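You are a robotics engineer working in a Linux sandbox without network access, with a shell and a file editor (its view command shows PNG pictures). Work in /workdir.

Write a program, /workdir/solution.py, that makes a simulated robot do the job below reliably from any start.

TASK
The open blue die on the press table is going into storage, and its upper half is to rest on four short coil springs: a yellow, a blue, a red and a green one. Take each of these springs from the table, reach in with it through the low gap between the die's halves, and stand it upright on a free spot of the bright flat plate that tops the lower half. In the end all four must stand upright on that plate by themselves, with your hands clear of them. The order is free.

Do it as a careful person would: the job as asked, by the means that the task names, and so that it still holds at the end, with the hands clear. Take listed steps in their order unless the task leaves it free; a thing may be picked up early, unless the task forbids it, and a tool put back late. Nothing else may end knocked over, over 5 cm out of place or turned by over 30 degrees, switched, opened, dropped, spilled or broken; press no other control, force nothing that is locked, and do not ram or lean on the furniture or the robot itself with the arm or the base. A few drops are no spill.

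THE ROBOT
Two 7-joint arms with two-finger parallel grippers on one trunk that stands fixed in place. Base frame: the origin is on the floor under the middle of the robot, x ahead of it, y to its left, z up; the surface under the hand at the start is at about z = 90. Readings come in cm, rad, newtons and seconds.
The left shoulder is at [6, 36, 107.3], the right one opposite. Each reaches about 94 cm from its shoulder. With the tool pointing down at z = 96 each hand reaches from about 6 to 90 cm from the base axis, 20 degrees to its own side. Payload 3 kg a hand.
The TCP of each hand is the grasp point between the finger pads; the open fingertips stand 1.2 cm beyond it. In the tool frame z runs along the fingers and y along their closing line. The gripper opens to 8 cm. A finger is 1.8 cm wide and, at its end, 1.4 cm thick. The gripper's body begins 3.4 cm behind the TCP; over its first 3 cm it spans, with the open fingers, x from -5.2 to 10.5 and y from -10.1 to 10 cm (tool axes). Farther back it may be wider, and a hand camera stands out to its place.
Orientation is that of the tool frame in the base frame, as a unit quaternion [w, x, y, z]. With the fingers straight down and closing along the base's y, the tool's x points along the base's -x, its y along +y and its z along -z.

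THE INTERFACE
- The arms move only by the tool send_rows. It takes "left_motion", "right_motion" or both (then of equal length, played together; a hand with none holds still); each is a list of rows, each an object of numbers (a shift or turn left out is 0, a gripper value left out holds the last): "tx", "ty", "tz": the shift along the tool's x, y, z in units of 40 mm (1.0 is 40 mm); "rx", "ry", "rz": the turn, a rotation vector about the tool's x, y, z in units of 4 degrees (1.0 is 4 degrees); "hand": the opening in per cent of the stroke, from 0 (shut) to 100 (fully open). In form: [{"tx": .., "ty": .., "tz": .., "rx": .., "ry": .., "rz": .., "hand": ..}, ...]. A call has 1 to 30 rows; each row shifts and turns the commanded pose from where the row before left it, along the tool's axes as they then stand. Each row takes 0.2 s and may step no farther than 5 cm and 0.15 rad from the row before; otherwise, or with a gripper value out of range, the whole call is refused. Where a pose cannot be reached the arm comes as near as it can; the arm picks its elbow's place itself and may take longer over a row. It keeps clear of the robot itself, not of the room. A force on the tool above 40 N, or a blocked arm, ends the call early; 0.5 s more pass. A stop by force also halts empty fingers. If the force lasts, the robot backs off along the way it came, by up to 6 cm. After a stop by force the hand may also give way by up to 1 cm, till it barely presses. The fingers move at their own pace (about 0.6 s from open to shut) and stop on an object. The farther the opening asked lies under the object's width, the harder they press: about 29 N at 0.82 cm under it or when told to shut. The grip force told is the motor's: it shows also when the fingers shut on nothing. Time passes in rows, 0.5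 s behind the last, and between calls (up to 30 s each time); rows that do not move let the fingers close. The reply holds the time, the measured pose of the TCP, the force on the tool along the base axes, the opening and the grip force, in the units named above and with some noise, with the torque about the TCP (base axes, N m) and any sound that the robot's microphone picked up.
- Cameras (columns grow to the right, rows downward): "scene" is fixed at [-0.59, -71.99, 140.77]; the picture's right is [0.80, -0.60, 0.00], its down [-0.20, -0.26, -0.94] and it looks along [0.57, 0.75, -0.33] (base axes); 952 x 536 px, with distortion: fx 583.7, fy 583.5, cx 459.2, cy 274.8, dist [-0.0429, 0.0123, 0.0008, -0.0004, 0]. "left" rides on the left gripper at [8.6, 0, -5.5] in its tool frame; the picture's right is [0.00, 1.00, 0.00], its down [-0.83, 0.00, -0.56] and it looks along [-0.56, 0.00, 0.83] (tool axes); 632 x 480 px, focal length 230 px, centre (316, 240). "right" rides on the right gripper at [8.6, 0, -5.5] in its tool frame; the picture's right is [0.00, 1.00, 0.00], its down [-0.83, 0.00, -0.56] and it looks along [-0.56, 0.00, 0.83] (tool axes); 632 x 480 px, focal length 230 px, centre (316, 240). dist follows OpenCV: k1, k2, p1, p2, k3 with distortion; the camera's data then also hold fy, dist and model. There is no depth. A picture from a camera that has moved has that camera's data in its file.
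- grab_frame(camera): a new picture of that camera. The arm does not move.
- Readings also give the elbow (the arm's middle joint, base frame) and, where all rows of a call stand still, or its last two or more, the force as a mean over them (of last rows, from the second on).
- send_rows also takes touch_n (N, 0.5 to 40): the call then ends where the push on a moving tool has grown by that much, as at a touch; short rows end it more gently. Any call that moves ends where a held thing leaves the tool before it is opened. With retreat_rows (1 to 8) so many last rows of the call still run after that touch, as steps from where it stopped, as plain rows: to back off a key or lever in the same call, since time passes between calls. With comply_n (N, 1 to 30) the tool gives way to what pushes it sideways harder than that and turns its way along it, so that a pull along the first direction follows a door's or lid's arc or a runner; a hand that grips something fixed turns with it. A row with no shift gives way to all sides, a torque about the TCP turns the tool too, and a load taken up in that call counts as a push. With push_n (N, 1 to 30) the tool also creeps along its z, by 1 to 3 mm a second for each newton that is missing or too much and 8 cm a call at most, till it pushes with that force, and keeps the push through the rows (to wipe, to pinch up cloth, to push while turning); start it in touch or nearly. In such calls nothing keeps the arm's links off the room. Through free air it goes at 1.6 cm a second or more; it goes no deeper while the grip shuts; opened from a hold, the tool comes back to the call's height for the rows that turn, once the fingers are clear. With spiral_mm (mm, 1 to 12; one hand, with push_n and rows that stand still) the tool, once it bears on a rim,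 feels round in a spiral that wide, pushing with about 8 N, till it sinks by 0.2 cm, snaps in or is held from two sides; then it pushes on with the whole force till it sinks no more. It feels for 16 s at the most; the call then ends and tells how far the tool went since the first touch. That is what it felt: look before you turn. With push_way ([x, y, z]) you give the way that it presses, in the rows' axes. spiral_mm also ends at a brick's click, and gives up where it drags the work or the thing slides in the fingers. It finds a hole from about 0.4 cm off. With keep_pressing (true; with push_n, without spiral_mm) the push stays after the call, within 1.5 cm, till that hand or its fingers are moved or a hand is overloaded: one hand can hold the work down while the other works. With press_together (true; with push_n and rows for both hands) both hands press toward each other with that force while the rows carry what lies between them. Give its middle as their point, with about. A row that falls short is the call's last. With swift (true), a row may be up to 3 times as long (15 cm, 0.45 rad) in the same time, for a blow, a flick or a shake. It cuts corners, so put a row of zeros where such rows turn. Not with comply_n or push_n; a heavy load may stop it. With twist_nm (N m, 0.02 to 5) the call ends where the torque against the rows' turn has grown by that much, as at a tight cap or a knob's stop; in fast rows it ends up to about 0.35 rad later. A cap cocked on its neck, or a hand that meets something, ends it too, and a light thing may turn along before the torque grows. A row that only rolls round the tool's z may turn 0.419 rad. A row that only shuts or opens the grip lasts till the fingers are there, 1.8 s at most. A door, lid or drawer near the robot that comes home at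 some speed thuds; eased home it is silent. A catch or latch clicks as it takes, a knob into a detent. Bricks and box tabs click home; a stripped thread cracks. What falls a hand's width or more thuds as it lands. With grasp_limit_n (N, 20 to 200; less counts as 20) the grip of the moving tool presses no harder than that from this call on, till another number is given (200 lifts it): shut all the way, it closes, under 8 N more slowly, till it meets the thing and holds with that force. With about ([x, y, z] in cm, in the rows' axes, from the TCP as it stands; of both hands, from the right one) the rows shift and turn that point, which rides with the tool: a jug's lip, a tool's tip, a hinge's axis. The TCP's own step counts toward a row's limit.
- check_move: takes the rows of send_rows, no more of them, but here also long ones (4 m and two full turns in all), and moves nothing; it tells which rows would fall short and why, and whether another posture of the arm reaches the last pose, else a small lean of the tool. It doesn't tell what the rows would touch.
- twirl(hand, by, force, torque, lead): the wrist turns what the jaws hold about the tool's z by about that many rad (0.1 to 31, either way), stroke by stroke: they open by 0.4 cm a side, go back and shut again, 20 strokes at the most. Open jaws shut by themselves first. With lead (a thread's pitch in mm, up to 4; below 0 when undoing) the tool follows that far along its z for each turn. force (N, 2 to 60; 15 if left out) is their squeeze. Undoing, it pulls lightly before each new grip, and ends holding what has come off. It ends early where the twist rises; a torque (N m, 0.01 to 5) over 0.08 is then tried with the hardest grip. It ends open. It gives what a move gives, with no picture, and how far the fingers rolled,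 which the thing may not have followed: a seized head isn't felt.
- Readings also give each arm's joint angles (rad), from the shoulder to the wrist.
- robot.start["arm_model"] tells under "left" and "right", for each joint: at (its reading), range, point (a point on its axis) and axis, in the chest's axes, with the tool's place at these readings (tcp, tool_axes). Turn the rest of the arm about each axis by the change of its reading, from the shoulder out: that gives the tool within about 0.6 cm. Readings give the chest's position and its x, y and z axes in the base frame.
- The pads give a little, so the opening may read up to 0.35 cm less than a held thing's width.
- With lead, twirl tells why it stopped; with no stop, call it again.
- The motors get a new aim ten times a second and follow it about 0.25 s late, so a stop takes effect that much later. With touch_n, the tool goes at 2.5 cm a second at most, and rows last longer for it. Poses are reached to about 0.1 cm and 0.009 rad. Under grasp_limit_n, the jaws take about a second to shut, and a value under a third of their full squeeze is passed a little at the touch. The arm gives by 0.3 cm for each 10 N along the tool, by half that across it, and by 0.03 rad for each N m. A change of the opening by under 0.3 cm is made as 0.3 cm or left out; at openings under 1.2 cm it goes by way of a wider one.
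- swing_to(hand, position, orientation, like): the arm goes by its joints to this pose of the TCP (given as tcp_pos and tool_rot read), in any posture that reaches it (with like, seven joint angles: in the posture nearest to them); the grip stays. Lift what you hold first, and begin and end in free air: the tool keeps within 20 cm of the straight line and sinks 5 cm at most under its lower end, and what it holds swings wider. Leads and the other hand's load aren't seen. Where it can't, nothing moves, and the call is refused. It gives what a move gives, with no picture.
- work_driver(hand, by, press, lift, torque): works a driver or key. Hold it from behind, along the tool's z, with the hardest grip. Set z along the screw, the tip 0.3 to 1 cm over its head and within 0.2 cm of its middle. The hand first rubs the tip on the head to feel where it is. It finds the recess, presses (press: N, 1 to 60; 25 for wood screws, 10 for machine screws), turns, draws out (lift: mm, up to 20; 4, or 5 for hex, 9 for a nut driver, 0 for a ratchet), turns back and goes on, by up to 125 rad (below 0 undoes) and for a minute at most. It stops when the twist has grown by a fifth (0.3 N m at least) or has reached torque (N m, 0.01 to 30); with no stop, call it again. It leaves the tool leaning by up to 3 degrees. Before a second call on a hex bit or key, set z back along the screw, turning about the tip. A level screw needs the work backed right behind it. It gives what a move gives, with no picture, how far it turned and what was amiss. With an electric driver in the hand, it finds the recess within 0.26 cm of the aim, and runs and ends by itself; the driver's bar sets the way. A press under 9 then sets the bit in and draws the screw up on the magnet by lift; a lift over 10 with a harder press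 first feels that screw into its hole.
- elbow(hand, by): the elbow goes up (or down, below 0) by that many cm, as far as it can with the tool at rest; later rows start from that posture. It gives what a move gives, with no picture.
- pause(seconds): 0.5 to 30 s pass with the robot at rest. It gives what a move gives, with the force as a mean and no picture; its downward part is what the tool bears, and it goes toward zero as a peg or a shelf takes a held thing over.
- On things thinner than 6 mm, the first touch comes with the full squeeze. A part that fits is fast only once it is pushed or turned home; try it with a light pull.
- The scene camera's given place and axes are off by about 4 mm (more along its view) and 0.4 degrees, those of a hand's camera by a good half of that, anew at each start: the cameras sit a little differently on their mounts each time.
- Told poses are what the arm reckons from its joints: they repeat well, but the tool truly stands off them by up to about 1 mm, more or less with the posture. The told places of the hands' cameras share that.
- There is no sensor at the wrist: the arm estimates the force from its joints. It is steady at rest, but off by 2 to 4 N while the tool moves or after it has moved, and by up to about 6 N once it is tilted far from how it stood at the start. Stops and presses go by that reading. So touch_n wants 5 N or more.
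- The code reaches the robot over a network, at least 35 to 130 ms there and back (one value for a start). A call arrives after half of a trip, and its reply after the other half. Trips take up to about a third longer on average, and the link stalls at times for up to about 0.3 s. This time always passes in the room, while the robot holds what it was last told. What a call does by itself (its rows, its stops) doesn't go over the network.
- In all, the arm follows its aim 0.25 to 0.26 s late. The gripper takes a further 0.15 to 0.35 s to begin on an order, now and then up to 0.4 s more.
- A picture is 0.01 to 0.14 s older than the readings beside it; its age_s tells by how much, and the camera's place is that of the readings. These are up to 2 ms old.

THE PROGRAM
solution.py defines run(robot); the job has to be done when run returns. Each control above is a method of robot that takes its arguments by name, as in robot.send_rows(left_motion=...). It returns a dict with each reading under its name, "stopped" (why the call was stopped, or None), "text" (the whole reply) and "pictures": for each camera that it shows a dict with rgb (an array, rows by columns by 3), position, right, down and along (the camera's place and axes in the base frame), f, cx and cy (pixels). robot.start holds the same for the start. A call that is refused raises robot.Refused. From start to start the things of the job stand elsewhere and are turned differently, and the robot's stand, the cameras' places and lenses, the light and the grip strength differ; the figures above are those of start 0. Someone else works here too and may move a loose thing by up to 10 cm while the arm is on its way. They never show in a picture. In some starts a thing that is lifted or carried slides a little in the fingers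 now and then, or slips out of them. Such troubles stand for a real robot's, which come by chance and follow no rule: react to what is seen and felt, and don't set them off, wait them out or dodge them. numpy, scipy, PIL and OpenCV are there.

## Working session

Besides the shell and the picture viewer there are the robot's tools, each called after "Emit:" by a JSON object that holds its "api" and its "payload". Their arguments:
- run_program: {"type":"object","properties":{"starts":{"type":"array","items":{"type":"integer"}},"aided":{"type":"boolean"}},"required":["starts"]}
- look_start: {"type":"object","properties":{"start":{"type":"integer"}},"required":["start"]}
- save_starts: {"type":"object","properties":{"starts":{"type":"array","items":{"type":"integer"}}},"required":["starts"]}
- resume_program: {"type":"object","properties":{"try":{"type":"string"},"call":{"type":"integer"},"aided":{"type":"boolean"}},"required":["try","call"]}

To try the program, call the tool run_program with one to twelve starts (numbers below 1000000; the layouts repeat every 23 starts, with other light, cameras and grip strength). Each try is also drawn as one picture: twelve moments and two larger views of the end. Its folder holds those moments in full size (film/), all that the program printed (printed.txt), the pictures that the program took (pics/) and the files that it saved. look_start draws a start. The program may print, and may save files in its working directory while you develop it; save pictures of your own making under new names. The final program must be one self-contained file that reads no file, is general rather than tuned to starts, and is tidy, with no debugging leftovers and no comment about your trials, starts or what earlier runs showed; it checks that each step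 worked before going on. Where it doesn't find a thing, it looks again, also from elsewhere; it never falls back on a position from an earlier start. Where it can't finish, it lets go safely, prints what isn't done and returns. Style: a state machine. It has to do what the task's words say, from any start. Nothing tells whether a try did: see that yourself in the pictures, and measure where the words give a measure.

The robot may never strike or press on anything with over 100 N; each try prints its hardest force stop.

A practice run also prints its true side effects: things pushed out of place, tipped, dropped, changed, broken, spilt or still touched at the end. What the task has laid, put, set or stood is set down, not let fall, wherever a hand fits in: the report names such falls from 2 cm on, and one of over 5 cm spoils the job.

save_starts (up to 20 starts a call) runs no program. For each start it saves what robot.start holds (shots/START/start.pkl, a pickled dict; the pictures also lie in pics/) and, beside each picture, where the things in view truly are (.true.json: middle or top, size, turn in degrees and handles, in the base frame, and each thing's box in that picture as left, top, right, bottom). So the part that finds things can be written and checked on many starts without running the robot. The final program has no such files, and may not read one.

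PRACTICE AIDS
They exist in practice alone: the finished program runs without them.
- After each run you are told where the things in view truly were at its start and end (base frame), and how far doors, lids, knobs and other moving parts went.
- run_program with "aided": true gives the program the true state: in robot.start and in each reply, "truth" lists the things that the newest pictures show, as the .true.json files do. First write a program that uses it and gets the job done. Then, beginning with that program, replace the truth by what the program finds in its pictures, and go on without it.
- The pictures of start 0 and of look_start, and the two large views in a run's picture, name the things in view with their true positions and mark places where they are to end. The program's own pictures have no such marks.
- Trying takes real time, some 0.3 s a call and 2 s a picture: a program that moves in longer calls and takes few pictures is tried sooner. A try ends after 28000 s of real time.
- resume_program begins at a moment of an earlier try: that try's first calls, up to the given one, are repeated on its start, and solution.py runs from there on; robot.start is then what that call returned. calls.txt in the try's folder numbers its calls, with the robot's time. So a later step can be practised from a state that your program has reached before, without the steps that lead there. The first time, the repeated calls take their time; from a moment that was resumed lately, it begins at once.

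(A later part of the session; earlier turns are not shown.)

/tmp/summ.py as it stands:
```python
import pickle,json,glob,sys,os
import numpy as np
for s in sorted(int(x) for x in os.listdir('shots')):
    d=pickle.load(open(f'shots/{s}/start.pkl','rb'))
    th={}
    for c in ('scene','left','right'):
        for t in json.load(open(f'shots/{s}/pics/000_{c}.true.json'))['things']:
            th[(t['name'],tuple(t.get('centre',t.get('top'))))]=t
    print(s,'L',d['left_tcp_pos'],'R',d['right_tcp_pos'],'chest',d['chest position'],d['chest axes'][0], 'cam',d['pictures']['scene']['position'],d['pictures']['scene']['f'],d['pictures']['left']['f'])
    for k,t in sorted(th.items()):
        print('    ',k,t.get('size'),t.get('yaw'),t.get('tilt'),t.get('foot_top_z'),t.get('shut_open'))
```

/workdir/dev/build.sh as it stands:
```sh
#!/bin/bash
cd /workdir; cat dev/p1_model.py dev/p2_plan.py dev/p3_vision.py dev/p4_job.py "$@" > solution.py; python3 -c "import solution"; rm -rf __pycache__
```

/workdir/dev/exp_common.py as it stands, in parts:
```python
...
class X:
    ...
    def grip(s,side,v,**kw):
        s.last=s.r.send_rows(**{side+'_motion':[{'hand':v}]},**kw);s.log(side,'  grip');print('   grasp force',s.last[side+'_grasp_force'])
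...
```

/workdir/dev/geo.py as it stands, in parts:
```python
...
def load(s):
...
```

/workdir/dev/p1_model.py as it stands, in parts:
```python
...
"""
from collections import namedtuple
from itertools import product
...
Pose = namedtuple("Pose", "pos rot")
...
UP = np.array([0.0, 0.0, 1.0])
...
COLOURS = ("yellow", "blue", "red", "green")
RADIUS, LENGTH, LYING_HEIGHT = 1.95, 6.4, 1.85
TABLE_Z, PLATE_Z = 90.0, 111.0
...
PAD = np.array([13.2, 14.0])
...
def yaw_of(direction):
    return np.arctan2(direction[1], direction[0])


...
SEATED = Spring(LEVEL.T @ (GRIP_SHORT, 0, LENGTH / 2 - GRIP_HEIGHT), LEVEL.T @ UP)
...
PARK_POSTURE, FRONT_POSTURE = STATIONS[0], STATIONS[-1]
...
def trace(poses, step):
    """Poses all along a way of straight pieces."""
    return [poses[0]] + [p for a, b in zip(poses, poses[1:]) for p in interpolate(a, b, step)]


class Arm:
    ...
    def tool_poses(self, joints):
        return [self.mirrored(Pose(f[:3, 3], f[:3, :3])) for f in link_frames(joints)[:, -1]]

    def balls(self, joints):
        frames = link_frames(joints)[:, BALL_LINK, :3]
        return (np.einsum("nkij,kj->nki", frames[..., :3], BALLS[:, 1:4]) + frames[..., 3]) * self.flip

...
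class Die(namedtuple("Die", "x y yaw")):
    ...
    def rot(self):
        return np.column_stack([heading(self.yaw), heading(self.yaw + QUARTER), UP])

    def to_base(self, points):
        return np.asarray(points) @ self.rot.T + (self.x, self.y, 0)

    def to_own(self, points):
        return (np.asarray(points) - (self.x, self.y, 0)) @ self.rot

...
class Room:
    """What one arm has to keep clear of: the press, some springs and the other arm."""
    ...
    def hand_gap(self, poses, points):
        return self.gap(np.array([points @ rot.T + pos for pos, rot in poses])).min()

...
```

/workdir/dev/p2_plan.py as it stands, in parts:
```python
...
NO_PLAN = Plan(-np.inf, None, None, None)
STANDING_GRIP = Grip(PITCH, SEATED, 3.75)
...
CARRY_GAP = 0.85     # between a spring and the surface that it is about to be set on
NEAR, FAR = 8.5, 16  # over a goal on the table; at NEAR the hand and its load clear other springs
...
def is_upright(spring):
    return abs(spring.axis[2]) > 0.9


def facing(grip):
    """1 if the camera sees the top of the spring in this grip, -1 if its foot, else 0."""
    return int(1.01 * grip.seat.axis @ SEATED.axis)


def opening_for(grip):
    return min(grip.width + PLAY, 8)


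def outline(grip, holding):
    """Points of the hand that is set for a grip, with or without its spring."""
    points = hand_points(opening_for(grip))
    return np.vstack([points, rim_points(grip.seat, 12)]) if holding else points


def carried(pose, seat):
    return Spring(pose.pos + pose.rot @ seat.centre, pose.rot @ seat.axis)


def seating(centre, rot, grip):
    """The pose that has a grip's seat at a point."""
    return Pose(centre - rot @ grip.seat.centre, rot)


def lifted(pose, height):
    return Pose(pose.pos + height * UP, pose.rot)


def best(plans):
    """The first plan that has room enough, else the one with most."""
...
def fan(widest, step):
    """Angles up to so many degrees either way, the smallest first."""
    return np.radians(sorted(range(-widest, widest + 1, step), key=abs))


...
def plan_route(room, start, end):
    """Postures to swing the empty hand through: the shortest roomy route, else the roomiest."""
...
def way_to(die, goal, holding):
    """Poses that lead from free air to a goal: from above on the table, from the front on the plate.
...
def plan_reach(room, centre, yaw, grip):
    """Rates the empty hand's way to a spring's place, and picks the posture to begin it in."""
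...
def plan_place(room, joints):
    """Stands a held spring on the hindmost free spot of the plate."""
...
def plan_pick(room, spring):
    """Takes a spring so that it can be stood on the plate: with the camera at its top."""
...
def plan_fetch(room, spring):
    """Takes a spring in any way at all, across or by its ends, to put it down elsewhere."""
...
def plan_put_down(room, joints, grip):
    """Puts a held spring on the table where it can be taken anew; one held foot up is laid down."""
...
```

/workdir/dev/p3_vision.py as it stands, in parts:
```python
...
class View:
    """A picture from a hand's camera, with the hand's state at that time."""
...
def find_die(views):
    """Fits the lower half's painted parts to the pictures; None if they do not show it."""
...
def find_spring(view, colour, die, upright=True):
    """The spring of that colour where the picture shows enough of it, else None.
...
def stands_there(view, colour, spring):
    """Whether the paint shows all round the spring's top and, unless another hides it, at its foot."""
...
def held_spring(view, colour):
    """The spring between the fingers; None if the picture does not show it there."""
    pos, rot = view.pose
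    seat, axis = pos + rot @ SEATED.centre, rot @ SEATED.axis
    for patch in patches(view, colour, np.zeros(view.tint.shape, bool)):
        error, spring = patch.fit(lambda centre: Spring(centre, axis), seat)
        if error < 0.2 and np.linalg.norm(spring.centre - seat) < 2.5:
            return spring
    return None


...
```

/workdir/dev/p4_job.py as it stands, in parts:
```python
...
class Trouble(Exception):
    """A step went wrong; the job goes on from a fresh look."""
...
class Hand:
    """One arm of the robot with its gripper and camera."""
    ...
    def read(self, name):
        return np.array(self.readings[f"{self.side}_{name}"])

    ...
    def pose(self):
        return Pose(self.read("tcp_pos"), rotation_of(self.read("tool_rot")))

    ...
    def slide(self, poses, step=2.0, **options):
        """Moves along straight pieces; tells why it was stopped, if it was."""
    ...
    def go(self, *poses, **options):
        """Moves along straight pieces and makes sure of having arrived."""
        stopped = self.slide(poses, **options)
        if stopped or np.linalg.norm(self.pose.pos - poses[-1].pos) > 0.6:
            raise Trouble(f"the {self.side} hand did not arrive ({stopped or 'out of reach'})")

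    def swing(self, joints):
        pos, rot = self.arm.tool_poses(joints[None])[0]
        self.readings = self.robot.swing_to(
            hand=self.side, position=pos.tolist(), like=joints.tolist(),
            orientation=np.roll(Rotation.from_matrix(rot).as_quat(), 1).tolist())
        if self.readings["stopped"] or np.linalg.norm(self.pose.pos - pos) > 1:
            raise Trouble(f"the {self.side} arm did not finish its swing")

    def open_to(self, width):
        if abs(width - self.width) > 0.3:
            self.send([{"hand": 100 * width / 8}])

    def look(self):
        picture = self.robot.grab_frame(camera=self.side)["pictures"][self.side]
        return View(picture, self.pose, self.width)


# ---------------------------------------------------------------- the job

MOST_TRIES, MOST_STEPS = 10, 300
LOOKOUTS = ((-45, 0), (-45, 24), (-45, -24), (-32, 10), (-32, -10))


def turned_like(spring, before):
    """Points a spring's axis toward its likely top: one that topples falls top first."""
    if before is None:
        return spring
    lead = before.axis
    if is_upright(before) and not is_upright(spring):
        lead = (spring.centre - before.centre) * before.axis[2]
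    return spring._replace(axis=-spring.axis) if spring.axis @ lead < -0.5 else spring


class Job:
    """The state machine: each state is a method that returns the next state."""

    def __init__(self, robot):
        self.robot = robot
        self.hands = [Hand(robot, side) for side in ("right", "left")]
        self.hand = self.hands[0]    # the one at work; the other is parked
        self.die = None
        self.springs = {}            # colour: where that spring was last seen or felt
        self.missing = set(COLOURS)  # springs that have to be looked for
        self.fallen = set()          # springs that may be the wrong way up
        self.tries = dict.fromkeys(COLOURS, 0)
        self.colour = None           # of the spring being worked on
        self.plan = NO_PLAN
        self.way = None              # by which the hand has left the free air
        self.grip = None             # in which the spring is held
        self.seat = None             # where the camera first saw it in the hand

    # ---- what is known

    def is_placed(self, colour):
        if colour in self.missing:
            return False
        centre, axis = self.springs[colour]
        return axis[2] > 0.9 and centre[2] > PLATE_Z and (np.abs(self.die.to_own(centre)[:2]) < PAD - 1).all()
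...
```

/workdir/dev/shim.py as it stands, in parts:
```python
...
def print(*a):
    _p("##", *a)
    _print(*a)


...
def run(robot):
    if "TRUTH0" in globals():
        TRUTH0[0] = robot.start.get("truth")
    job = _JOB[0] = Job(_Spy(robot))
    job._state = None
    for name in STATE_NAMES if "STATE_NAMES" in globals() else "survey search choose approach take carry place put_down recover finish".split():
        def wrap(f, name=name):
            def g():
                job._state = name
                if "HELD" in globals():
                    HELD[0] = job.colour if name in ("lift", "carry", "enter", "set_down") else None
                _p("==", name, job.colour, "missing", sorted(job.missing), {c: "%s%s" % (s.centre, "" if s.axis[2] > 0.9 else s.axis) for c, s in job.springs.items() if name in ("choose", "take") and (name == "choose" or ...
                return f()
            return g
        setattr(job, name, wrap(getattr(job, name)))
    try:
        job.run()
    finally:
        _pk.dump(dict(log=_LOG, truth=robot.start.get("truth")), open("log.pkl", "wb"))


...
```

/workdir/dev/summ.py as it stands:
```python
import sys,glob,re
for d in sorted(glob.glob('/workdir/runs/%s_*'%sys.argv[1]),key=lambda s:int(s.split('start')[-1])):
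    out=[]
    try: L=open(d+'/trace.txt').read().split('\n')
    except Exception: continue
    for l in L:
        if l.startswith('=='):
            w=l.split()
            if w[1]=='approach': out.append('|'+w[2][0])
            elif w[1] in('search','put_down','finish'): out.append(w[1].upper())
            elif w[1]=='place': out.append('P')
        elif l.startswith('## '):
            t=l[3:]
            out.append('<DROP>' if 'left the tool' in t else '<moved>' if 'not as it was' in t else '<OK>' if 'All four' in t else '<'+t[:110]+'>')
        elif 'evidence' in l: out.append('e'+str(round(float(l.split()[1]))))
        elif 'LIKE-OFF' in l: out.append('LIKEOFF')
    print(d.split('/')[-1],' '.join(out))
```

```bash
cd /workdir/dev; python3 - <<'E'
s=open('p4_job.py').read()
head=s[:s.index("# ---------------------------------------------------------------- the job")]
body='''# ---------------------------------------------------------------- the job

MOST_TRIES, MOST_TROUBLES = 16, 80   # for one hand and one spring; in all
HUNCH = 2                            # the weight of a guess at a fallen spring's top
LOOKOUTS = ((-45, 0), (-45, 24), (-45, -24), (-32, 10), (-32, -10), (-42, 48), (-42, -48))


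def reversed_spring(spring):
    return spring._replace(axis=-spring.axis)


def turned_like(spring, before):
    """Points a spring's axis toward its likely top: one that topples falls top first."""
    lead = before.axis
    if is_upright(before) and not is_upright(spring):
        lead = (spring.centre - before.centre) * before.axis[2]
    return reversed_spring(spring) if spring.axis @ lead < -0.5 else spring


class Job:
    """The state machine: each state is a method that returns the next state."""

    def __init__(self, robot):
        self.robot = robot
        self.hands = [Hand(robot, side) for side in ("right", "left")]
        self.hand = self.hands[0]    # the one at work; the other is parked
        self.die = None
        self.springs = {}            # colour: where that spring was last seen or felt
        self.sureness = dict.fromkeys(COLOURS, np.inf)   # that its axis points to its top
        self.missing = set(COLOURS)  # springs that have to be looked for
        self.tries = Counter()       # by hand and colour
        self.colour = None           # of the spring being worked on
        self.plan = NO_PLAN
        self.goal = None             # for which the hand has left the free air
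        self.grip = None             # in which the spring is held
        self.seat = None             # where the camera first saw it in the hand

    # ---- what is known

    def is_placed(self, colour):
        if colour in self.missing:
            return False
        centre, axis = self.springs[colour]
        return axis[2] > 0.9 and centre[2] > PLATE_Z and (np.abs(self.die.to_own(centre)[:2]) < PAD - 1).all()

    def is_holding(self):
        return abs(self.hand.width - self.grip.width) < 0.45

    def open_tasks(self):
        return [(hand, colour) for hand, colour in product(self.hands, COLOURS)
                if not self.is_placed(colour) and self.tries[hand, colour] < MOST_TRIES]

    def other(self, hand):
        return self.hands[hand is self.hands[0]]

    def room(self, hand, without=None):
        springs = [self.springs[colour] for colour in COLOURS if colour not in self.missing and colour != without]
        return Room(hand.arm, self.die, springs, self.other(hand).arm.balls(PARK_POSTURE[None])[0])

    def note(self, view):
        """Takes the places of the springs still to do from a picture; tells which it shows."""
        seen = set()
        for colour in [colour for colour in COLOURS if not self.is_placed(colour)]:
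            before = self.springs.get(colour)
            spring = find_spring(view, colour, self.die, upright=before is None or is_upright(before))
            if spring:
                self.springs[colour] = turned_like(spring, before or spring)
                if is_upright(spring) != is_upright(before or spring):
                    self.sureness[colour] = HUNCH
                seen.add(colour)
        self.missing -= seen
        return seen

    def inspect(self):
        """Makes sure that the spring sits in the fingers as it did, and weighs which end is its top."""
        view = self.hand.look()
        spring = held_spring(view, self.colour)
        if spring is None:
            return
        seat = view.pose.rot.T @ (spring.centre - view.pose.pos)
        if self.seat is None:
            self.seat = seat if np.linalg.norm(seat - SEATED.centre) < 2 * CARRY_GAP else SEATED.centre
        if np.linalg.norm(seat - self.seat) > CARRY_GAP - 0.1:
            raise Trouble(f"the {self.colour} spring has slid in the fingers")
        self.sureness[self.colour] += facing(self.grip) * top_evidence(view, spring)
        if self.sureness[self.colour] < 0:
            self.sureness[self.colour] *= -1
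            self.grip = self.grip._replace(seat=reversed_spring(self.grip.seat))

    # ---- moves

    def employ(self, hand):
        if hand is not self.hand:
            self.travel(PARK_POSTURE)
            self.hand = hand

    def travel(self, posture):
        """Swings the empty hand's arm to a posture through free air."""
        if np.abs(self.hand.joints - posture).max() > 0.1:
            clearance, route = plan_route(self.room(self.hand), self.hand.joints, posture)
            if clearance < 0:
                raise Trouble(f"the {self.hand.side} arm has no free way")
            for joints in route:
                self.hand.swing(joints)

    def back_out(self):
        """Returns to free air along the way to the goal."""
        if self.goal:
            way, here = way_to(self.die, self.goal, self.grip is not None), self.hand.pose.pos
            detours = [np.linalg.norm(here - a.pos) + np.linalg.norm(here - b.pos) - np.linalg.norm(a.pos - b.pos)
                       for a, b in zip(way, way[1:])]
            self.hand.go(*way[np.argmin(detours)::-1])
            self.goal = None

    def lower(self):
        """Lowers the spring from the goal till it bears; a touch that comes too early is felt for again."""
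        for _ in range(2):
            if not self.hand.slide([lifted(self.goal, -2 * CARRY_GAP)], step=0.12, touch_n=5):
                raise Trouble(f"the {self.colour} spring did not come to rest")
            if self.goal.pos[2] - self.hand.pose.pos[2] > CARRY_GAP / 2:
                return

    def release(self):
        """Lets go of the spring where it rests and backs out."""
        if not self.is_holding():
            raise Trouble(f"the {self.colour} spring has left the fingers")
        self.springs[self.colour] = carried(lifted(self.goal, -CARRY_GAP), self.grip.seat)
        self.hand.open_to(opening_for(self.grip))
        self.grip = None
        self.back_out()

    # ---- states

    def survey(self):
        """Finds the die and the springs, then makes room for one arm to work."""
        views = [View(self.robot.start["pictures"][hand.side], hand.pose, hand.width) for hand in self.hands]
        for _ in range(3):
            self.die = find_die(views)
            if self.die:
                break
            for hand in self.hands:
                hand.go(Pose(hand.pose.pos + hand.arm.flip * (-3, -4, 0), hand.pose.rot))
            views = [hand.look() for hand in self.hands]
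        else:
            print("The die is not to be seen.")
            return None
        for view in views:
            self.note(view)
        for hand in self.hands:
            hand.go(*hand.arm.tool_poses(PARK_POSTURE[None]), step=3)
            hand.open_to(opening_for(STANDING_GRIP))
        return self.choose

    def search(self):
        """Looks over the table and the plate from several places; after that it is the other hand's turn."""
        sought = {colour for _, colour in self.open_tasks()} & self.missing
        for x, y in LOOKOUTS:
            plan = best(plan_reach(self.room(self.hand), self.die.to_base((x, y, 104)), yaw, STANDING_GRIP)
                        for yaw in fan(60, 20))
            if plan.quality > 0:
                self.travel(plan.posture)
                sought -= self.note(self.hand.look())
            if not sought:
                return self.choose
        self.tries.update({(self.hand, colour): MOST_TRIES // 2 for colour in sought})
        self.employ(self.other(self.hand))
        return self.choose

    def choose(self):
        """Picks the spring and the hand that have most room."""
        tasks = self.open_tasks()
        if not tasks:
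            return self.finish
        if any(colour in self.missing for _, colour in tasks):
            return self.search
        options = []
        for hand, colour in tasks:
            room, spring = self.room(hand, colour), self.springs[colour]
            plan = plan_pick(room, spring)
            if plan.quality < 0.25:
                fetch = plan_fetch(room, spring)
                plan = best([plan, fetch._replace(quality=0.25 * fetch.quality)])
            liking = (1.1 if hand is self.hand else 1) - 0.004 * abs(self.die.to_own(spring.centre)[1])
            options.append((plan.quality * liking * 0.93 ** self.tries[hand, colour], hand, colour, plan))
        merit, hand, self.colour, self.plan = max(options, key=lambda option: option[0])
        if merit <= 0:
            self.missing.update(colour for _, colour in tasks)
            self.tries.update(dict.fromkeys(tasks, MOST_TRIES // 2))
            return self.choose
        self.tries[hand, self.colour] += 1
        self.employ(hand)
        return self.approach

    def approach(self):
        """Comes near the spring, looks again, and puts the fingers round it."""
        hand, colour, (_, way, posture, grip) = self.hand, self.colour, self.plan
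        planned = self.springs[colour]
        self.travel(posture)
        hand.open_to(opening_for(grip))
        self.goal = way[-1]
        hand.go(way[-2])
        if colour not in self.note(hand.look()):
            self.missing.add(colour)
            raise Trouble(f"the {colour} spring is not to be seen")
        spring = self.springs[colour]
        if np.linalg.norm(spring.centre - planned.centre) > 1.5 or spring.axis @ planned.axis < 0.95:
            raise Trouble(f"the {colour} spring is not as it was")
        turn = 0 if is_upright(spring) else yaw_of(spring.axis) - yaw_of(planned.axis)
        goal = seating(spring.centre, Rotation.from_rotvec(turn * UP).as_matrix() @ self.goal.rot, grip)
        way = way_to(self.die, goal, False)[-2:]
        if self.room(hand, colour).hand_gap(trace(way, 2), outline(grip, False)) < 0:
            raise Trouble(f"there is no room round the {colour} spring")
        self.goal = goal
        hand.go(*way, touch_n=10)
        return self.take

    def take(self):
        """Grips the spring and lifts it."""
        self.grip, self.seat = self.plan.grip, None
        self.hand.open_to(0)
        if not self.is_holding():
            raise Trouble(f"the fingers missed the {self.colour} spring")
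        if facing(self.grip):
            self.inspect()
        self.back_out()
        return self.carry

    def carry(self):
        """Brings the spring low over the table to the front of the die, if it is held so that it can stand."""
        self.plan = plan_place(self.room(self.hand, self.colour), self.hand.joints)
        if not facing(self.grip) or self.plan.quality <= 0:
            return self.put_down
        self.hand.go(self.plan.way[0])
        if self.sureness[self.colour] < np.inf:
            self.inspect()
        return self.enter if facing(self.grip) > 0 else self.put_down

    def enter(self):
        """Raises the spring to the gap, checks how it sits, and reaches in with it."""
        _, gate, near, self.goal = self.plan.way
        self.hand.go(gate)
        self.inspect()
        self.hand.go(near, self.goal, touch_n=9)
        if self.sureness[self.colour] < np.inf:
            self.inspect()
        if facing(self.grip) < 0:
            raise Trouble(f"the {self.colour} spring is the wrong way up")
        return self.place

    def place(self):
        """Stands the spring on the plate and checks that all springs there stand."""
        self.lower()
        self.release()
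        view = self.hand.look()
        self.missing.update([colour for colour in COLOURS
                             if self.is_placed(colour) and not stands_there(view, colour, self.springs[colour])])
        return self.choose

    def put_down(self):
        """Puts the spring back on the table, to take it anew. One that has slid down bears early."""
        hand = self.hand
        self.plan = plan_put_down(self.room(hand, self.colour), hand.joints, self.grip)
        if self.plan.quality <= 0:
            return self.finish
        hand.go(self.plan.way[0])
        self.goal = self.plan.way[-1]
        if not hand.slide([self.goal], touch_n=9):
            self.lower()
        elif hand.pose.pos[2] - self.goal.pos[2] > LENGTH - 2:
            raise Trouble(f"something is in the way of the {self.colour} spring")
        self.release()
        return self.choose

    def recover(self):
        """After any trouble: back to free air, and on from what the hand feels."""
        hand = self.hand
        if self.grip and not self.is_holding():
            self.springs[self.colour] = carried(hand.pose, self.grip.seat)
            self.sureness[self.colour] = HUNCH
            self.missing.add(self.colour)
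            hand.open_to(opening_for(self.grip))
            self.grip = None
            self.goal = self.goal or lifted(hand.pose, -NEAR)
        try:
            self.back_out()
        finally:
            self.goal = None
        return self.put_down if self.grip else self.choose

    def finish(self):
        """Leaves the hand empty and clear of the die."""
        hand = self.hand
        if self.grip:
            hand.slide([lifted(hand.pose, TABLE_Z - hand.pose.pos[2])], step=0.5, touch_n=6)
            self.goal = lifted(hand.pose, CARRY_GAP)
            self.release()
        self.travel(FRONT_POSTURE)
        return None

    def run(self):
        state, troubles = self.survey, 0
        while state:
            try:
                state = state()
            except (Trouble, self.robot.Refused) as trouble:
                print(f"Trouble: {trouble}.")
                troubles += 1
                if self.die is None or state == self.finish:
                    break
                state = self.recover if troubles < MOST_TROUBLES else self.finish
        undone = [colour for colour in COLOURS if not self.is_placed(colour)]
        print(f"Not on the plate: {', '.join(undone)}." if undone else "All four springs stand on the plate.")


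def run(robot):
    Job(robot).run()
'''
open('p4_job.py','w').write(head+body)
s=open('p1_model.py').read().replace("from collections import namedtuple","from collections import Counter, namedtuple");open('p1_model.py','w').write(s)
s=open('p3_vision.py').read().replace("np.linalg.norm(spring.centre - seat) < 2.5","np.linalg.norm(spring.centre - seat) < LENGTH");open('p3_vision.py','w').write(s)
s=open('shim.py').read().replace('"survey search choose approach take carry place put_down recover finish"','"survey search choose approach take carry enter place put_down recover finish"');open('shim.py','w').write(s)
E
cat > shim_flip.py <<'E'


# ---- data gathering: turn every spring over once, and look everywhere
_te2 = top_evidence
_SEEN = Counter()


def top_evidence(view, spring):
    _te2(view, spring)
    return 0.0


_enter, _put, _take = Job.enter, Job.put_down, Job.take


def _enter2(self):
    _, gate, near, self.goal = self.plan.way
    self.hand.go(gate)
    self.inspect()
    self.hand.go(near)
    self.inspect()
    self.hand.go(self.goal, touch_n=9)
    self.inspect()
    _SEEN[self.colour] += 1
    if _SEEN[self.colour] == 1:
        self.grip = self.grip._replace(seat=reversed_spring(self.grip.seat))
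        raise Trouble("flip for data")
    return self.place


def _take2(self):
    self.sureness[self.colour] = 5
    return _take(self)


Job.enter, Job.take = _enter2, _take2
E
cd /workdir; dev/build.sh dev/shim.py dev/shim_flip.py
```

```text
(no output)
```

Emit:
{"api": "run_program", "payload": {"starts": [5,12,18,19,20,22], "aided": true}}

```text
start 5: the program ran to its end; ended at 451 s after 189 calls; force stops 0; side effects: spring tipped; spring tipped; spring tipped; spring tipped; picture: runs/010_start5/film.png
truly, at the start (base frame, cm): short die spring middle [47.0, 28.2, 93.2], turned 118.0 degrees; die nest top [88.0, -2.0, 111.0], turned -90.0 degrees; short die spring middle [45.3, -27.9, 93.2], turned -121.0 degrees; short die spring middle [46.0, 5.7, 93.2], turned 151.0 degrees; short die spring middle [46.5, -10.7, 93.2], turned -66.0 degrees
truly, at the end (base frame, cm): 
truly, parts that move: die lifter pad slides from 0 (shut) to 52 (open) mm: -0 at the start, -0 to -0 on the way, -0 at the end
Trouble: flip for data.
Trouble: flip for data.
Trouble: flip for data.
Trouble: flip for data.
Trouble: the blue spring has slid in the fingers.
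All four springs stand on the plate.

start 12: the program ran to its end; ended at 461 s after 221 calls; force stops 0; side effects: spring tipped; spring tipped; spring tipped; spring tipped; picture: runs/010_start12/film.png
truly, at the start (base frame, cm): short die spring middle [43.4, 22.3, 93.2], turned 29.0 degrees; die nest top [83.0, 3.0, 111.0], turned -90.0 degrees; short die spring middle [41.9, -29.0, 93.2], turned -7.0 degrees; short die spring middle [42.9, 0.1, 93.2], turned 77.0 degrees; short die spring middle [42.2, -7.9, 93.2], turned 43.0 degrees
truly, at the end (base frame, cm): 
truly, parts that move: die lifter pad slides from 0 (shut) to 52 (open) mm: -0 at the start, -0 to -0 on the way, -0 at the end
Trouble: flip for data.
Trouble: the right hand did not arrive (stopped in row 9 (right hand): the held thing left the tool; the commanded pose is now the measured one).
Trouble: flip for data.
Trouble: the right hand did not arrive (stopped in row 21 (right hand): the held thing left the tool; the commanded pose is now the measured one).
Trouble: the green spring has slid in the fingers.
Trouble: something is in the way of the green spring.
Trouble: flip for data.
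Trouble: the right hand did not arrive (stopped in row 21 (right hand): the held thing left the tool; the commanded pose is now the measured one).
Trouble: flip for data.
Trouble: the green spring has left the fingers.
All four springs stand on the plate.

start 18: the program ran to its end; ended at 428 s after 197 calls; force stops 0; side effects: spring tipped; spring tipped; spring tipped; spring tipped; picture: runs/010_start18/film.png
truly, at the start (base frame, cm): short die spring middle [38.3, 23.3, 93.2], turned 96.0 degrees; die nest top [78.0, 3.0, 111.0], turned -90.0 degrees; short die spring middle [37.6, -25.2, 93.2], turned 71.0 degrees; short die spring middle [38.0, 11.6, 93.2], turned -19.0 degrees; short die spring middle [37.5, -12.1, 93.2], turned -1.0 degrees
truly, at the end (base frame, cm): short die spring middle [67.6, 3.0, 114.2], turned -69.0 degrees; die nest top [78.0, 3.0, 111.0], turned -90.0 degrees; short die spring middle [70.0, 10.0, 114.2], turned -142.0 degrees; short die spring middle [73.5, 2.9, 114.2], turned 18.0 degrees; short die spring middle [70.0, -4.0, 114.2], turned -37.0 degrees; die lifter pad middle [78.0, 3.0, 110.4], slid to -0.0 (shut 0.0, open 5.2)
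truly, parts that move: die lifter pad slides from 0 (shut) to 52 (open) mm: -0 at the start, -0 to -0 on the way, -0 at the end
Trouble: flip for data.
Trouble: flip for data.
Trouble: flip for data.
Trouble: flip for data.
Trouble: the yellow spring has slid in the fingers.
All four springs stand on the plate.

start 19: the program ran to its end; ended at 1352 s after 518 calls; force stops 0; side effects: spring tipped; spring tipped; spring tipped; spring tipped; picture: runs/010_start19/film.png
truly, at the start (base frame, cm): short die spring middle [47.8, 30.5, 93.2], turned -109.0 degrees; die nest top [88.0, 8.0, 111.0], turned -90.0 degrees; short die spring middle [49.0, -24.6, 93.2], turned 53.0 degrees; short die spring middle [49.0, 13.2, 93.2], turned -60.0 degrees; short die spring middle [49.1, -6.4, 93.2], turned -142.0 degrees
truly, at the end (base frame, cm): 
truly, parts that move: die lifter pad slides from 0 (shut) to 52 (open) mm: -0 at the start, -0 to -0 on the way, -0 at the end
Trouble: flip for data.
Trouble: flip for data.
Trouble: flip for data.
Trouble: flip for data.
Trouble: the green spring has slid in the fingers.
solution.py:1138: RuntimeWarning: invalid value encountered in arcsin
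  self.n, name, side[0], r["t"], np.array(r[side + "_tcp_pos"]), np.degrees(np.arctan2(R[1, 2], R[0, 2])), -np.degrees(np.arcsin(R[2, 2])),
Not on the plate: yellow, blue.

start 20: the program ran to its end; ended at 356 s after 167 calls; force stops 0; side effects: spring tipped; spring tipped; spring tipped; spring tipped; picture: runs/010_start20/film.png
truly, at the start (base frame, cm): short die spring middle [38.0, 27.7, 93.2], turned 30.0 degrees; die nest top [78.0, 8.0, 111.0], turned -90.0 degrees; short die spring middle [39.6, -19.4, 93.2], turned -167.0 degrees; short die spring middle [38.4, 12.1, 93.2], turned -151.0 degrees; short die spring middle [38.5, 1.3, 93.2], turned 48.0 degrees
truly, at the end (base frame, cm): 
truly, parts that move: die lifter pad slides from 0 (shut) to 52 (open) mm: -0 at the start, -0 to -0 on the way, -0 at the end
Trouble: flip for data.
Trouble: flip for data.
Trouble: flip for data.
Trouble: flip for data.
All four springs stand on the plate.

start 22: the program ran to its end; ended at 379 s after 174 calls; force stops 0; side effects: spring tipped; spring tipped; spring tipped; spring tipped; picture: runs/010_start22/film.png
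truly, at the start (base frame, cm): short die spring middle [41.5, 30.2, 93.2], turned -103.0 degrees; die nest top [83.0, 8.0, 111.0], turned -90.0 degrees; short die spring middle [42.3, -9.2, 93.2], turned -35.0 degrees; short die spring middle [41.1, 19.6, 93.2], turned 144.0 degrees; short die spring middle [43.0, 12.5, 93.2], turned -175.0 degrees
truly, at the end (base frame, cm): 
truly, parts that move: die lifter pad slides from 0 (shut) to 52 (open) mm: -0 at the start, -0 to -0 on the way, -0 at the end
Trouble: flip for data.
Trouble: flip for data.
Trouble: flip for data.
Trouble: flip for data.
All four springs stand on the plate.
```

```bash
cd /workdir; sed -i "s/<'+t\[:110\]+'>/<'+t.replace('Trouble: ','').replace(' spring','').replace('the ','')[:60]+'>/" dev/summ.py; python3 dev/summ.py 010 | cut -c1-900; for r in 5 18 19; do grep -B7 "has slid" runs/010_start$r/trace.txt | sed -E 's/ q \[[^]]*\]//; s/ +/ /g' | cut -c1-200; done
```

```text
010_start5 |r e1 e-1 e0 e9 e6 <flip for data.> PUT_DOWN |b e0 e10 e18 e18 e19 <flip for data.> PUT_DOWN |r e-1 e0 e0 e-4 P |g e-5 e-4 e9 e8 e7 <flip for data.> PUT_DOWN |y e10 e9 e3 e17 e20 <flip for data.> PUT_DOWN |g e-2 e1 e-1 e-2 e-4 P |b e-1 <blue has slid in fingers.> PUT_DOWN |b e-10 e-17 e-12 e-9 e-8 P |y e-11 e0 e-2 e0 e-4 P FINISH <OK>
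010_start12 |b e4 e4 e8 e10 e10 <flip for data.> PUT_DOWN |r e6 <DROP> SEARCH |y e3 e8 e8 e14 e11 <flip for data.> PUT_DOWN |y e-2 e-6 e-7 e-8 P |b <DROP> SEARCH |b e-10 e-1 e0 e-1 e1 P |g e7 <green has slid in fingers.> PUT_DOWN <something is in way of green.> SEARCH |g e7 e2 e2 e4 e4 <flip for data.> <DROP> SEARCH |r e-8 e5 e2 e4 e4 <flip for data.> PUT_DOWN |r e-1 e2 e-1 e-12 e-18 P |g PUT_DOWN <green has left fingers.> SEARCH |g e0 e1 e-1 e-4 P FINISH <OK>
010_start18 |b e14 e11 e12 e14 e21 <flip for data.> PUT_DOWN |y e8 e9 e11 e17 e17 <flip for data.> PUT_DOWN |b e-10 e-5 e-14 e-13 e-17 P |r e2 e16 e21 e21 e24 <flip for data.> PUT_DOWN |r e-4 e-9 e-12 e-14 e-19 P |g e6 e11 e22 e24 e27 <flip for data.> PUT_DOWN |g e-10 e-5 e-11 e-15 e-13 P |y PUT_DOWN |y e-5 <yellow has slid in fingers.> PUT_DOWN |y e-1 e-2 e-1 e-1 e-2 P FINISH <OK>
010_start19 |b e-5 e-6 e4 e5 e9 <flip for data.> PUT_DOWN |b e2 e0 e3 e12 e12 P |r e22 e20 e44 e32 e34 <flip for data.> PUT_DOWN |y e17 e1 e32 e24 e26 <flip for data.> PUT_DOWN |r e-19 e-15 e-32 e-36 e-34 P |g e10 e16 e18 e20 e25 <flip for data.> PUT_DOWN |g e5 <green has slid in fingers.> PUT_DOWN |g e-4 e-5 e-3 e5 e8 P SEARCH |y PUT_DOWN |y PUT_DOWN |y PUT_DOWN |y PUT_DOWN |y PUT_DOWN |y PUT_DOWN |y PUT_DOWN |y PUT_DOWN |y PUT_DOWN |y PUT_DOWN |y PUT_DOWN |y PUT_DOWN |y PUT_DOWN |y PUT_DOWN |y PUT_DOWN |y PUT_DOWN |y PUT_DOWN |y PUT_DOWN |y PUT_DOWN |y PUT_DOWN |y PUT_DOWN |y PUT_DOWN |y PUT_DOWN |y PUT_DOWN |y PUT_DOWN |y PUT_DOWN |y PUT_DOWN |y PUT_DOWN |y PUT_DOWN |y PUT_DOWN |y PUT_DOWN SEARCH FINISH <Not on plate: yellow, blue.>
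010_start20 |b e8 e4 e40 e30 e28 <flip for data.> PUT_DOWN |r e8 e18 e24 e26 e20 <flip for data.> PUT_DOWN |g e15 e-1 e5 e12 e13 <flip for data.> PUT_DOWN |r e-9 e-12 e-10 e-4 e-6 P |b e0 e-13 e-20 e-15 P |y e12 e16 e11 e14 e14 <flip for data.> PUT_DOWN |y e-7 e0 e-2 e-6 e-10 P |g e1 e1 e2 e-3 P FINISH <OK>
010_start22 |g e-1 e3 e6 e5 e7 <flip for data.> PUT_DOWN |b e0 e6 e3 e3 e7 <flip for data.> PUT_DOWN |r e2 e4 e24 e19 e19 <flip for data.> PUT_DOWN |y e7 e11 e16 e16 e19 <flip for data.> PUT_DOWN |g e1 e-4 e-8 e-8 e-10 P |r e-1 e-1 e-13 e-16 e-17 P |y e2 e-6 e-21 e-19 P |b e-1 e-5 e-10 e-11 P FINISH <OK>
 134 send_rows r t=341.4 [48.34 5.4 92.27] yaw 60 pitch 59.7 w 3.59 F [2.9 2. 1.6] 
 135 look right
 evidence -0.6 seat [ 0.56 -0.08 0.72]
 136 send_rows r t=343.1 [ 48.36 5.36 100.64] yaw 59 pitch 60.1 w 3.59 F [ 2.9 1.7 -3. ] 
== carry blue missing [] {}
 137 send_rows r t=349.1 [ 58.03 -0.69 101.64] yaw 15 pitch 30.2 w 3.59 F [ 3.3 3.7 -2.7] 
 138 look right
## Trouble: the blue spring has slid in the fingers.
 165 look right | [39. 9.9 91.8] t90 IN[0.43 0.05 0.4 ] | [ 70. 10. 114.2] t180 | [ 73.5 2.9 114.2] t180 | [ 70. -4. 114.2] t180
 evidence -4.7 seat [-0.05 -0.21 0.64]
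 166 send_rows r t=366.7 [ 39.27 10.07 100.69] yaw 0 pitch 60.0 w 3.60 F [ 0.4 2.9 -2.2] 
== carry yellow missing [] {}
 167 send_rows r t=373.4 [ 47.61 4.68 101.69] yaw -6 pitch 30.3 w 3.59 F [-1.6 4.4 -4.3] 
 168 send_rows r t=374.2 [ 47.95 4.53 101.74] yaw -5 pitch 30.1 w 3.59 F [-1.7 3.8 -6.1] 
 169 look right | [ 48.3 4.5 102.1] t180 IN[0.35 0. 0.36] | [ 70. 10. 114.2] t180 | [ 73.5 2.9 114.2] t180 | [ 70. -4. 114.2] t180
## Trouble: the yellow spring has slid in the fingers.
 136 send_rows l t=334.3 [48.43 7.43 92.27] yaw -61 pitch 60.2 w 3.58 F [-0.7 -1.2 -0.7] 
 137 look left
 evidence 5.1 seat [-0.03 0.32 0.77]
 138 send_rows l t=336.0 [ 48.44 7.41 100.73] yaw -61 pitch 60.2 w 3.58 F [-1.1 0.1 -1.7] 
== carry green missing [] {}
 139 send_rows l t=342.0 [ 57.77 7.06 101.71] yaw -15 pitch 29.8 w 3.58 F [-0.7 0.6 -0.2] 
 140 look left
## Trouble: the green spring has slid in the fingers.
```

```bash
cd /workdir; n=$(grep -n "== search" runs/010_start19/trace.txt | head -1 | cut -d: -f1); sed -n "$((n-8)),$((n+34))p" runs/010_start19/trace.txt | sed -E 's/ q \[[^]]*\]//; s/ +/ /g' | cut -c1-230
```

```text
 163 look right
 evidence 7.8 seat [ 0.34 0.06 -1.04]
== place green missing [] {}
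 164 send_rows r t=394.4 [ 79.56 1.22 114.15] yaw -15 pitch 30.0 w 3.58 F [-0.7 3.1 0.5] stopped in row 11 (right hand): TOUCH 
 165 send_rows r t=395.6 [ 79.56 1.22 114.15] yaw -15 pitch 30.0 w 5.98 F [-0.9 3.1 0.3] 
 166 send_rows r t=398.6 [ 57.72 6.98 118.44] yaw -15 pitch 29.8 w 5.98 F [0.4 2.4 0.5] 
 167 look right
== choose green missing ['blue'] {'yellow': '[48.13 -5.96 91.85][-0.44 0.9 0. ]', 'blue': '[ 83.35 8.12 114.2 ]', 'red': '[ 79.85 15.12 114.2 ]', 'green': '[ 79.85 1.12 114.2 ]'}
== search green missing ['blue'] {}
 168 swing_to r t=400.0 [ 42.39 8.11 119.97] yaw 0 pitch 29.9 w 5.98 F [-0.5 2.7 -1.1] 
 169 look right
 170 swing_to r t=402.6 [ 42.4 32.15 120.03] yaw -0 pitch 30.3 w 5.98 F [ 0.3 0.9 -0.5] 
 171 look right
== choose green missing [] {'yellow': '[48.69 -4.55 91.85][-0.56 0.83 -0. ]', 'blue': '[145.55 -25.77 93.2 ]', 'red': '[ 79.85 15.12 114.2 ]', 'green': '[ 79.85 1.12 114.2 ]'}
== approach yellow missing [] {}
 172 swing_to r t=406.2 [ 48.7 -4.59 108.46] yaw -73 pitch 89.8 w 5.98 F [0.1 1.4 0. ] 
 173 send_rows r t=407.6 [ 48.65 -4.51 100.94] yaw 89 pitch 89.7 w 5.98 F [0.2 0.4 1. ] 
 174 look right
 175 send_rows r t=412.0 [47.95 -4.86 92.47] yaw -55 pitch 89.7 w 5.98 F [0.1 1.8 1.1] 
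== take yellow missing [] {'yellow': '[47.98 -4.87 91.85][-0.53 0.85 0. ]'}
 176 send_rows r t=413.2 [47.94 -4.86 92.48] yaw -55 pitch 89.7 w 3.58 F [0.5 2.1 1.1] 
 177 send_rows r t=414.7 [ 48.11 -4.93 100.9 ] yaw 151 pitch 89.5 w 3.58 F [ 0.9 1.8 -2.2] 
== carry yellow missing [] {}
== put_down yellow missing [] {}
 178 send_rows r t=423.6 [ 48.76 2.2 101.74] yaw -90 pitch 89.9 w 3.58 F [-0.2 1. -1. ] 
 179 send_rows r t=427.5 [48.77 2.14 93.3 ] yaw -45 pitch 89.8 w 3.58 F [-0.5 1.1 -1.2] 
 180 send_rows r t=430.3 [48.78 2.17 92.49] yaw -26 pitch 89.7 w 3.58 F [-0.4 1.3 0.7] stopped in row 11 (right hand): TOUCH 
 181 send_rows r t=431.9 [48.78 2.17 92.49] yaw -26 pitch 89.7 w 5.98 F [-0.3 1.3 0.7] 
 182 send_rows r t=434.3 [ 48.75 2.03 109.29] yaw 116 pitch 89.5 w 5.98 F [ 1.1 1.3 -0.8] 
== choose yellow missing [] {'yellow': '[48.75 2.12 91.85][-1. -0. 0.]', 'blue': '[145.55 -25.77 93.2 ]', 'red': '[ 79.85 15.12 114.2 ]', 'green': '[ 79.85 1.12 114.2 ]'}
== approach yellow missing [] {}
 183 send_rows r t=436.3 [ 48.78 2.07 100.92] yaw -154 pitch 89.7 w 5.98 F [-1. 1. 1.5] 
 184 look right
 185 send_rows r t=440.6 [48.89 2.21 92.44] yaw 2 pitch 89.8 w 5.98 F [-1. 1.1 1. ] 
== take yellow missing [] {'yellow': '[48.83 2.22 91.85][-1. -0.06 0. ]'}
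 186 send_rows r t=441.8 [48.89 2.19 92.46] yaw 2 pitch 89.8 w 3.58 F [-1.1 0.9 0.8] 
 187 send_rows r t=443.4 [ 48.8 2.2 100.92] yaw 28 pitch 89.7 w 3.58 F [-0.8 1.2 -2.2] 
== carry yellow missing [] {}
== put_down yellow missing [] {}
 188 send_rows r t=449.7 [ 48.8 8.12 101.87] yaw -124 pitch 89.6 w 3.58 F [ 0.6 1. -0.5] 
 189 send_rows r t=453.6 [48.72 8.19 93.23] yaw -0 pitch 90.0 w 3.58 F [0. 0.5 0.1] 
 190 send_rows r t=456.3 [48.75 8.19 92.45] yaw -27 pitch 89.7 w 3.58 F [0.3 0.9 1.4] stopped in row 10 (right hand): TOUCH 
 191 send_rows r t=457.4 [48.75 8.19 92.45] yaw -27 pitch 89.7 w 5.98 F [0.3 0.6 1.3] 
```

```bash
cd /workdir; grep -B8 -A14 "has slid" runs/010_start12/trace.txt | sed -E 's/ q \[[^]]*\]//; s/ +/ /g; s/; the commanded.*//' | cut -c1-200; echo ....; grep -B12 -A5 "has left the f" runs/010_start12/trace.txt | sed -E 's/ q \[[^]]*\]//; s/ +/ /g; s/; the commanded.*//' | cut -c1-200; echo; grep -B2 -A5 "left the tool  " runs/010_start12/trace.txt | grep -E "left the tool  |look" | sed -E 's/ q \[[^]]*\]//; s/ +/ /g; s/; the commanded.*//' | cut -c1-200
```

```text
== take green missing [] {'green': '[ 41.85 -28.92 93.2 ]'}
 115 send_rows r t=249.9 [ 41.78 -28.59 93.18] yaw -70 pitch 30.2 w 3.59 F [ 2.2 -1.2 -1.3] 
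 116 look right
 evidence 6.8 seat [ 0.31 0.01 -0.29]
 117 send_rows r t=251.7 [ 41.72 -28.6 101.7 ] yaw -70 pitch 30.1 w 3.55 F [ 1.6 -0.6 -5. ] 
== carry green missing [] {}
 118 send_rows r t=256.2 [ 52.91 4.08 101.78] yaw 16 pitch 29.7 w 3.55 F [ 1.8 0.1 -3.2] 
 119 look right
## Trouble: the green spring has slid in the fingers.
== recover green missing [] {}
== put_down green missing [] {}
 120 send_rows r t=260.4 [ 43.69 10.06 102.5 ] yaw -60 pitch 29.8 w 3.55 F [ 1.9 -1. -4.2] 
 121 send_rows r t=262.0 [43.7 10.11 99.88] yaw -60 pitch 29.9 w 0.00 F [ 1.2 0.4 -1.7] stopped in row 2 (right hand): the held thing left the tool 
## Trouble: something is in the way of the green spring.
== recover green missing [] {}
 122 send_rows r t=263.4 [43.72 10.09 99.88] yaw -60 pitch 29.8 w 6.02 F [ 1.4 0.4 -1.8] 
 123 send_rows r t=265.3 [ 43.78 10.12 110.02] yaw -60 pitch 30.1 w 6.02 F [ 0.6 -1.3 -1.9] 
== choose green missing ['green'] {'yellow': '[ 78.6 3.3 114.2]', 'blue': '[ 75.2 -3.75 114.2 ]', 'red': '[39.21 4.43 91.85][-0.98 0.22 -0. ]', 'green': '[43.87 9.81 99.88]'}
== search green missing ['green'] {}
 124 swing_to r t=267.7 [ 37.62 2.68 119.98] yaw 0 pitch 29.8 w 6.02 F [0.1 1.9 0.3] 
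 125 look right
== choose green missing [] {'yellow': '[ 78.6 3.3 114.2]', 'blue': '[ 75.2 -3.75 114.2 ]', 'red': '[39.2 4.49 91.85][-0.98 0.21 -0. ]', 'green': '[44.12 9.6 93.2 ]'}
== approach green missing [] {}
....
== approach green missing [] {}
 190 swing_to l t=406.3 [ 47.67 2.1 108.42] yaw 32 pitch 89.7 w 6.00 F [-1.1 -0.6 2.2] 
 191 send_rows l t=407.7 [ 47.69 2.09 100.97] yaw -141 pitch 89.6 w 6.00 F [-1.6 -0.9 2.6] 
 192 look left
 193 send_rows l t=412.1 [47.75 2. 92.41] yaw 34 pitch 89.7 w 6.00 F [-1.7 0.5 2.8] 
== take green missing [] {'green': '[47.66 2.01 91.85][0.97 0.26 0. ]'}
 194 send_rows l t=413.4 [47.76 2.01 92.42] yaw 34 pitch 89.7 w 3.59 F [-1.6 0. 2.7] 
 195 send_rows l t=415.0 [ 47.69 2.07 100.99] yaw 169 pitch 89.6 w 3.59 F [-1.2 -0.6 -0.3] 
== carry green missing [] {}
== put_down green missing [] {}
 196 send_rows l t=418.8 [ 43.9 2.81 101.8 ] yaw -30 pitch 89.9 w 3.59 F [-0.2 0.7 -0.7] 
 197 send_rows l t=421.2 [44. 2.74 96.91] yaw -30 pitch 89.9 w 0.00 F [-1.1 -0.1 1.8] stopped in row 3 (left hand): the held thing left the tool 
## Trouble: the green spring has left the fingers.
== recover green missing [] {}
 198 send_rows l t=422.6 [43.98 2.73 96.92] yaw -4 pitch 89.7 w 6.02 F [-1.2 0. 2. ] 
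 199 send_rows l t=424.7 [ 43.99 2.82 109.33] yaw -30 pitch 89.9 w 6.02 F [-0.6 -0.3 0.7] 
== choose green missing ['green'] {'yellow': '[ 78.6 3.3 114.2]', 'blue': '[ 75.2 -3.75 114.2 ]', 'red': '[ 75. 10.25 114.2 ]', 'green': '[44. 2.74 96.31][ 0.5 -0.87 0. ]'}
== search green missing ['green'] {}

 34 send_rows r t=81.8 [ 51.16 4.92 101.75] yaw -11 pitch 30.1 w 1.16 F [ 0.4 0.3 -1.3] stopped in row 9 (right hand): the held thing left the tool heard: thud
 87 send_rows r t=197.9 [ 51.88 2.82 101.6 ] yaw -18 pitch 37.3 w 0.00 F [ 0.5 0.8 -1.9] stopped in row 21 (right hand): the held thing left the tool 
 121 send_rows r t=262.0 [43.7 10.11 99.88] yaw -60 pitch 29.9 w 0.00 F [ 1.2 0.4 -1.7] stopped in row 2 (right hand): the held thing left the tool 
 141 send_rows r t=300.6 [ 52.97 3.81 101.75] yaw 16 pitch 30.0 w 0.00 F [-0.3 2.1 -0.6] stopped in row 21 (right hand): the held thing left the tool 
 197 send_rows l t=421.2 [44. 2.74 96.91] yaw -30 pitch 89.9 w 0.00 F [-1.1 -0.1 1.8] stopped in row 3 (left hand): the held thing left the tool 
```

```bash
cd /workdir; for r in 5 12 18 19 20 22; do echo -n "$r: "; grep " look " runs/010_start$r/trace.txt | awk '{printf "%s", (NF>3?"T":".")}' | cut -c1-120; echo; done; ls runs/010_start20 runs/010_start20/pics | head -30; python3 - <<'E'
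import pickle
D=pickle.load(open('/workdir/runs/010_start20/log.pkl','rb'))
print([ (r['n'], None if r['truth'] is None else len(r['truth'])) for r in D['log']][:40])
E
```

```text
5: TTTTTTTTTTTTTTTTTT.....................................

12: TTTTTTTTTTTTTTTTTTTTT............................................

18: TTTTTTTTTTTTTTTTTTTTTTTTTTTTTTTTTTTTTTTTTTTTTTTTTTTTTTTT

19: TTTTTTTTTTTTTTTTTTTTTTTTTTTTTTT...................................................

20: TTTTTTTTTTTTTTTTTTTTTTTT............................

22: TTTTTTTTTTTTTTTTTTTTTTTTTTTTTTTTTTTTTTTTTTTT........

runs/010_start20:
calls.txt
film
film.png
log.pkl
pics
printed.txt
solution.py
trace.txt

runs/010_start20/pics:
000_left.json
000_left.png
000_right.json
000_right.png
000_scene.json
000_scene.png
010_right.json
010_right.png
014_right.json
014_right.png
018_right.json
018_right.png
020_right.json
020_right.png
023_right.json
023_right.png
025_right.json
025_right.png
039_right.json
[(8, 9), (11, 9), (14, 9), (16, 8), (18, 8), (20, 7), (29, 6), (32, 7), (35, 9), (37, 8), (39, 8), (41, 7), (50, 9), (53, 9), (56, 9), (58, 8), (60, 8), (62, 7), (71, 7), (74, 7), (77, 9), (79, 8), (81, 8), (83, 7), (87, 0), (90, 0), (93, 0), (96, 0), (98, 0), (100, 0), (102, 0), (106, 0), (109, 0), (112, 0), (115, 0), (117, 0), (119, 0), (121, 0), (131, 0), (134, 0)]
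```

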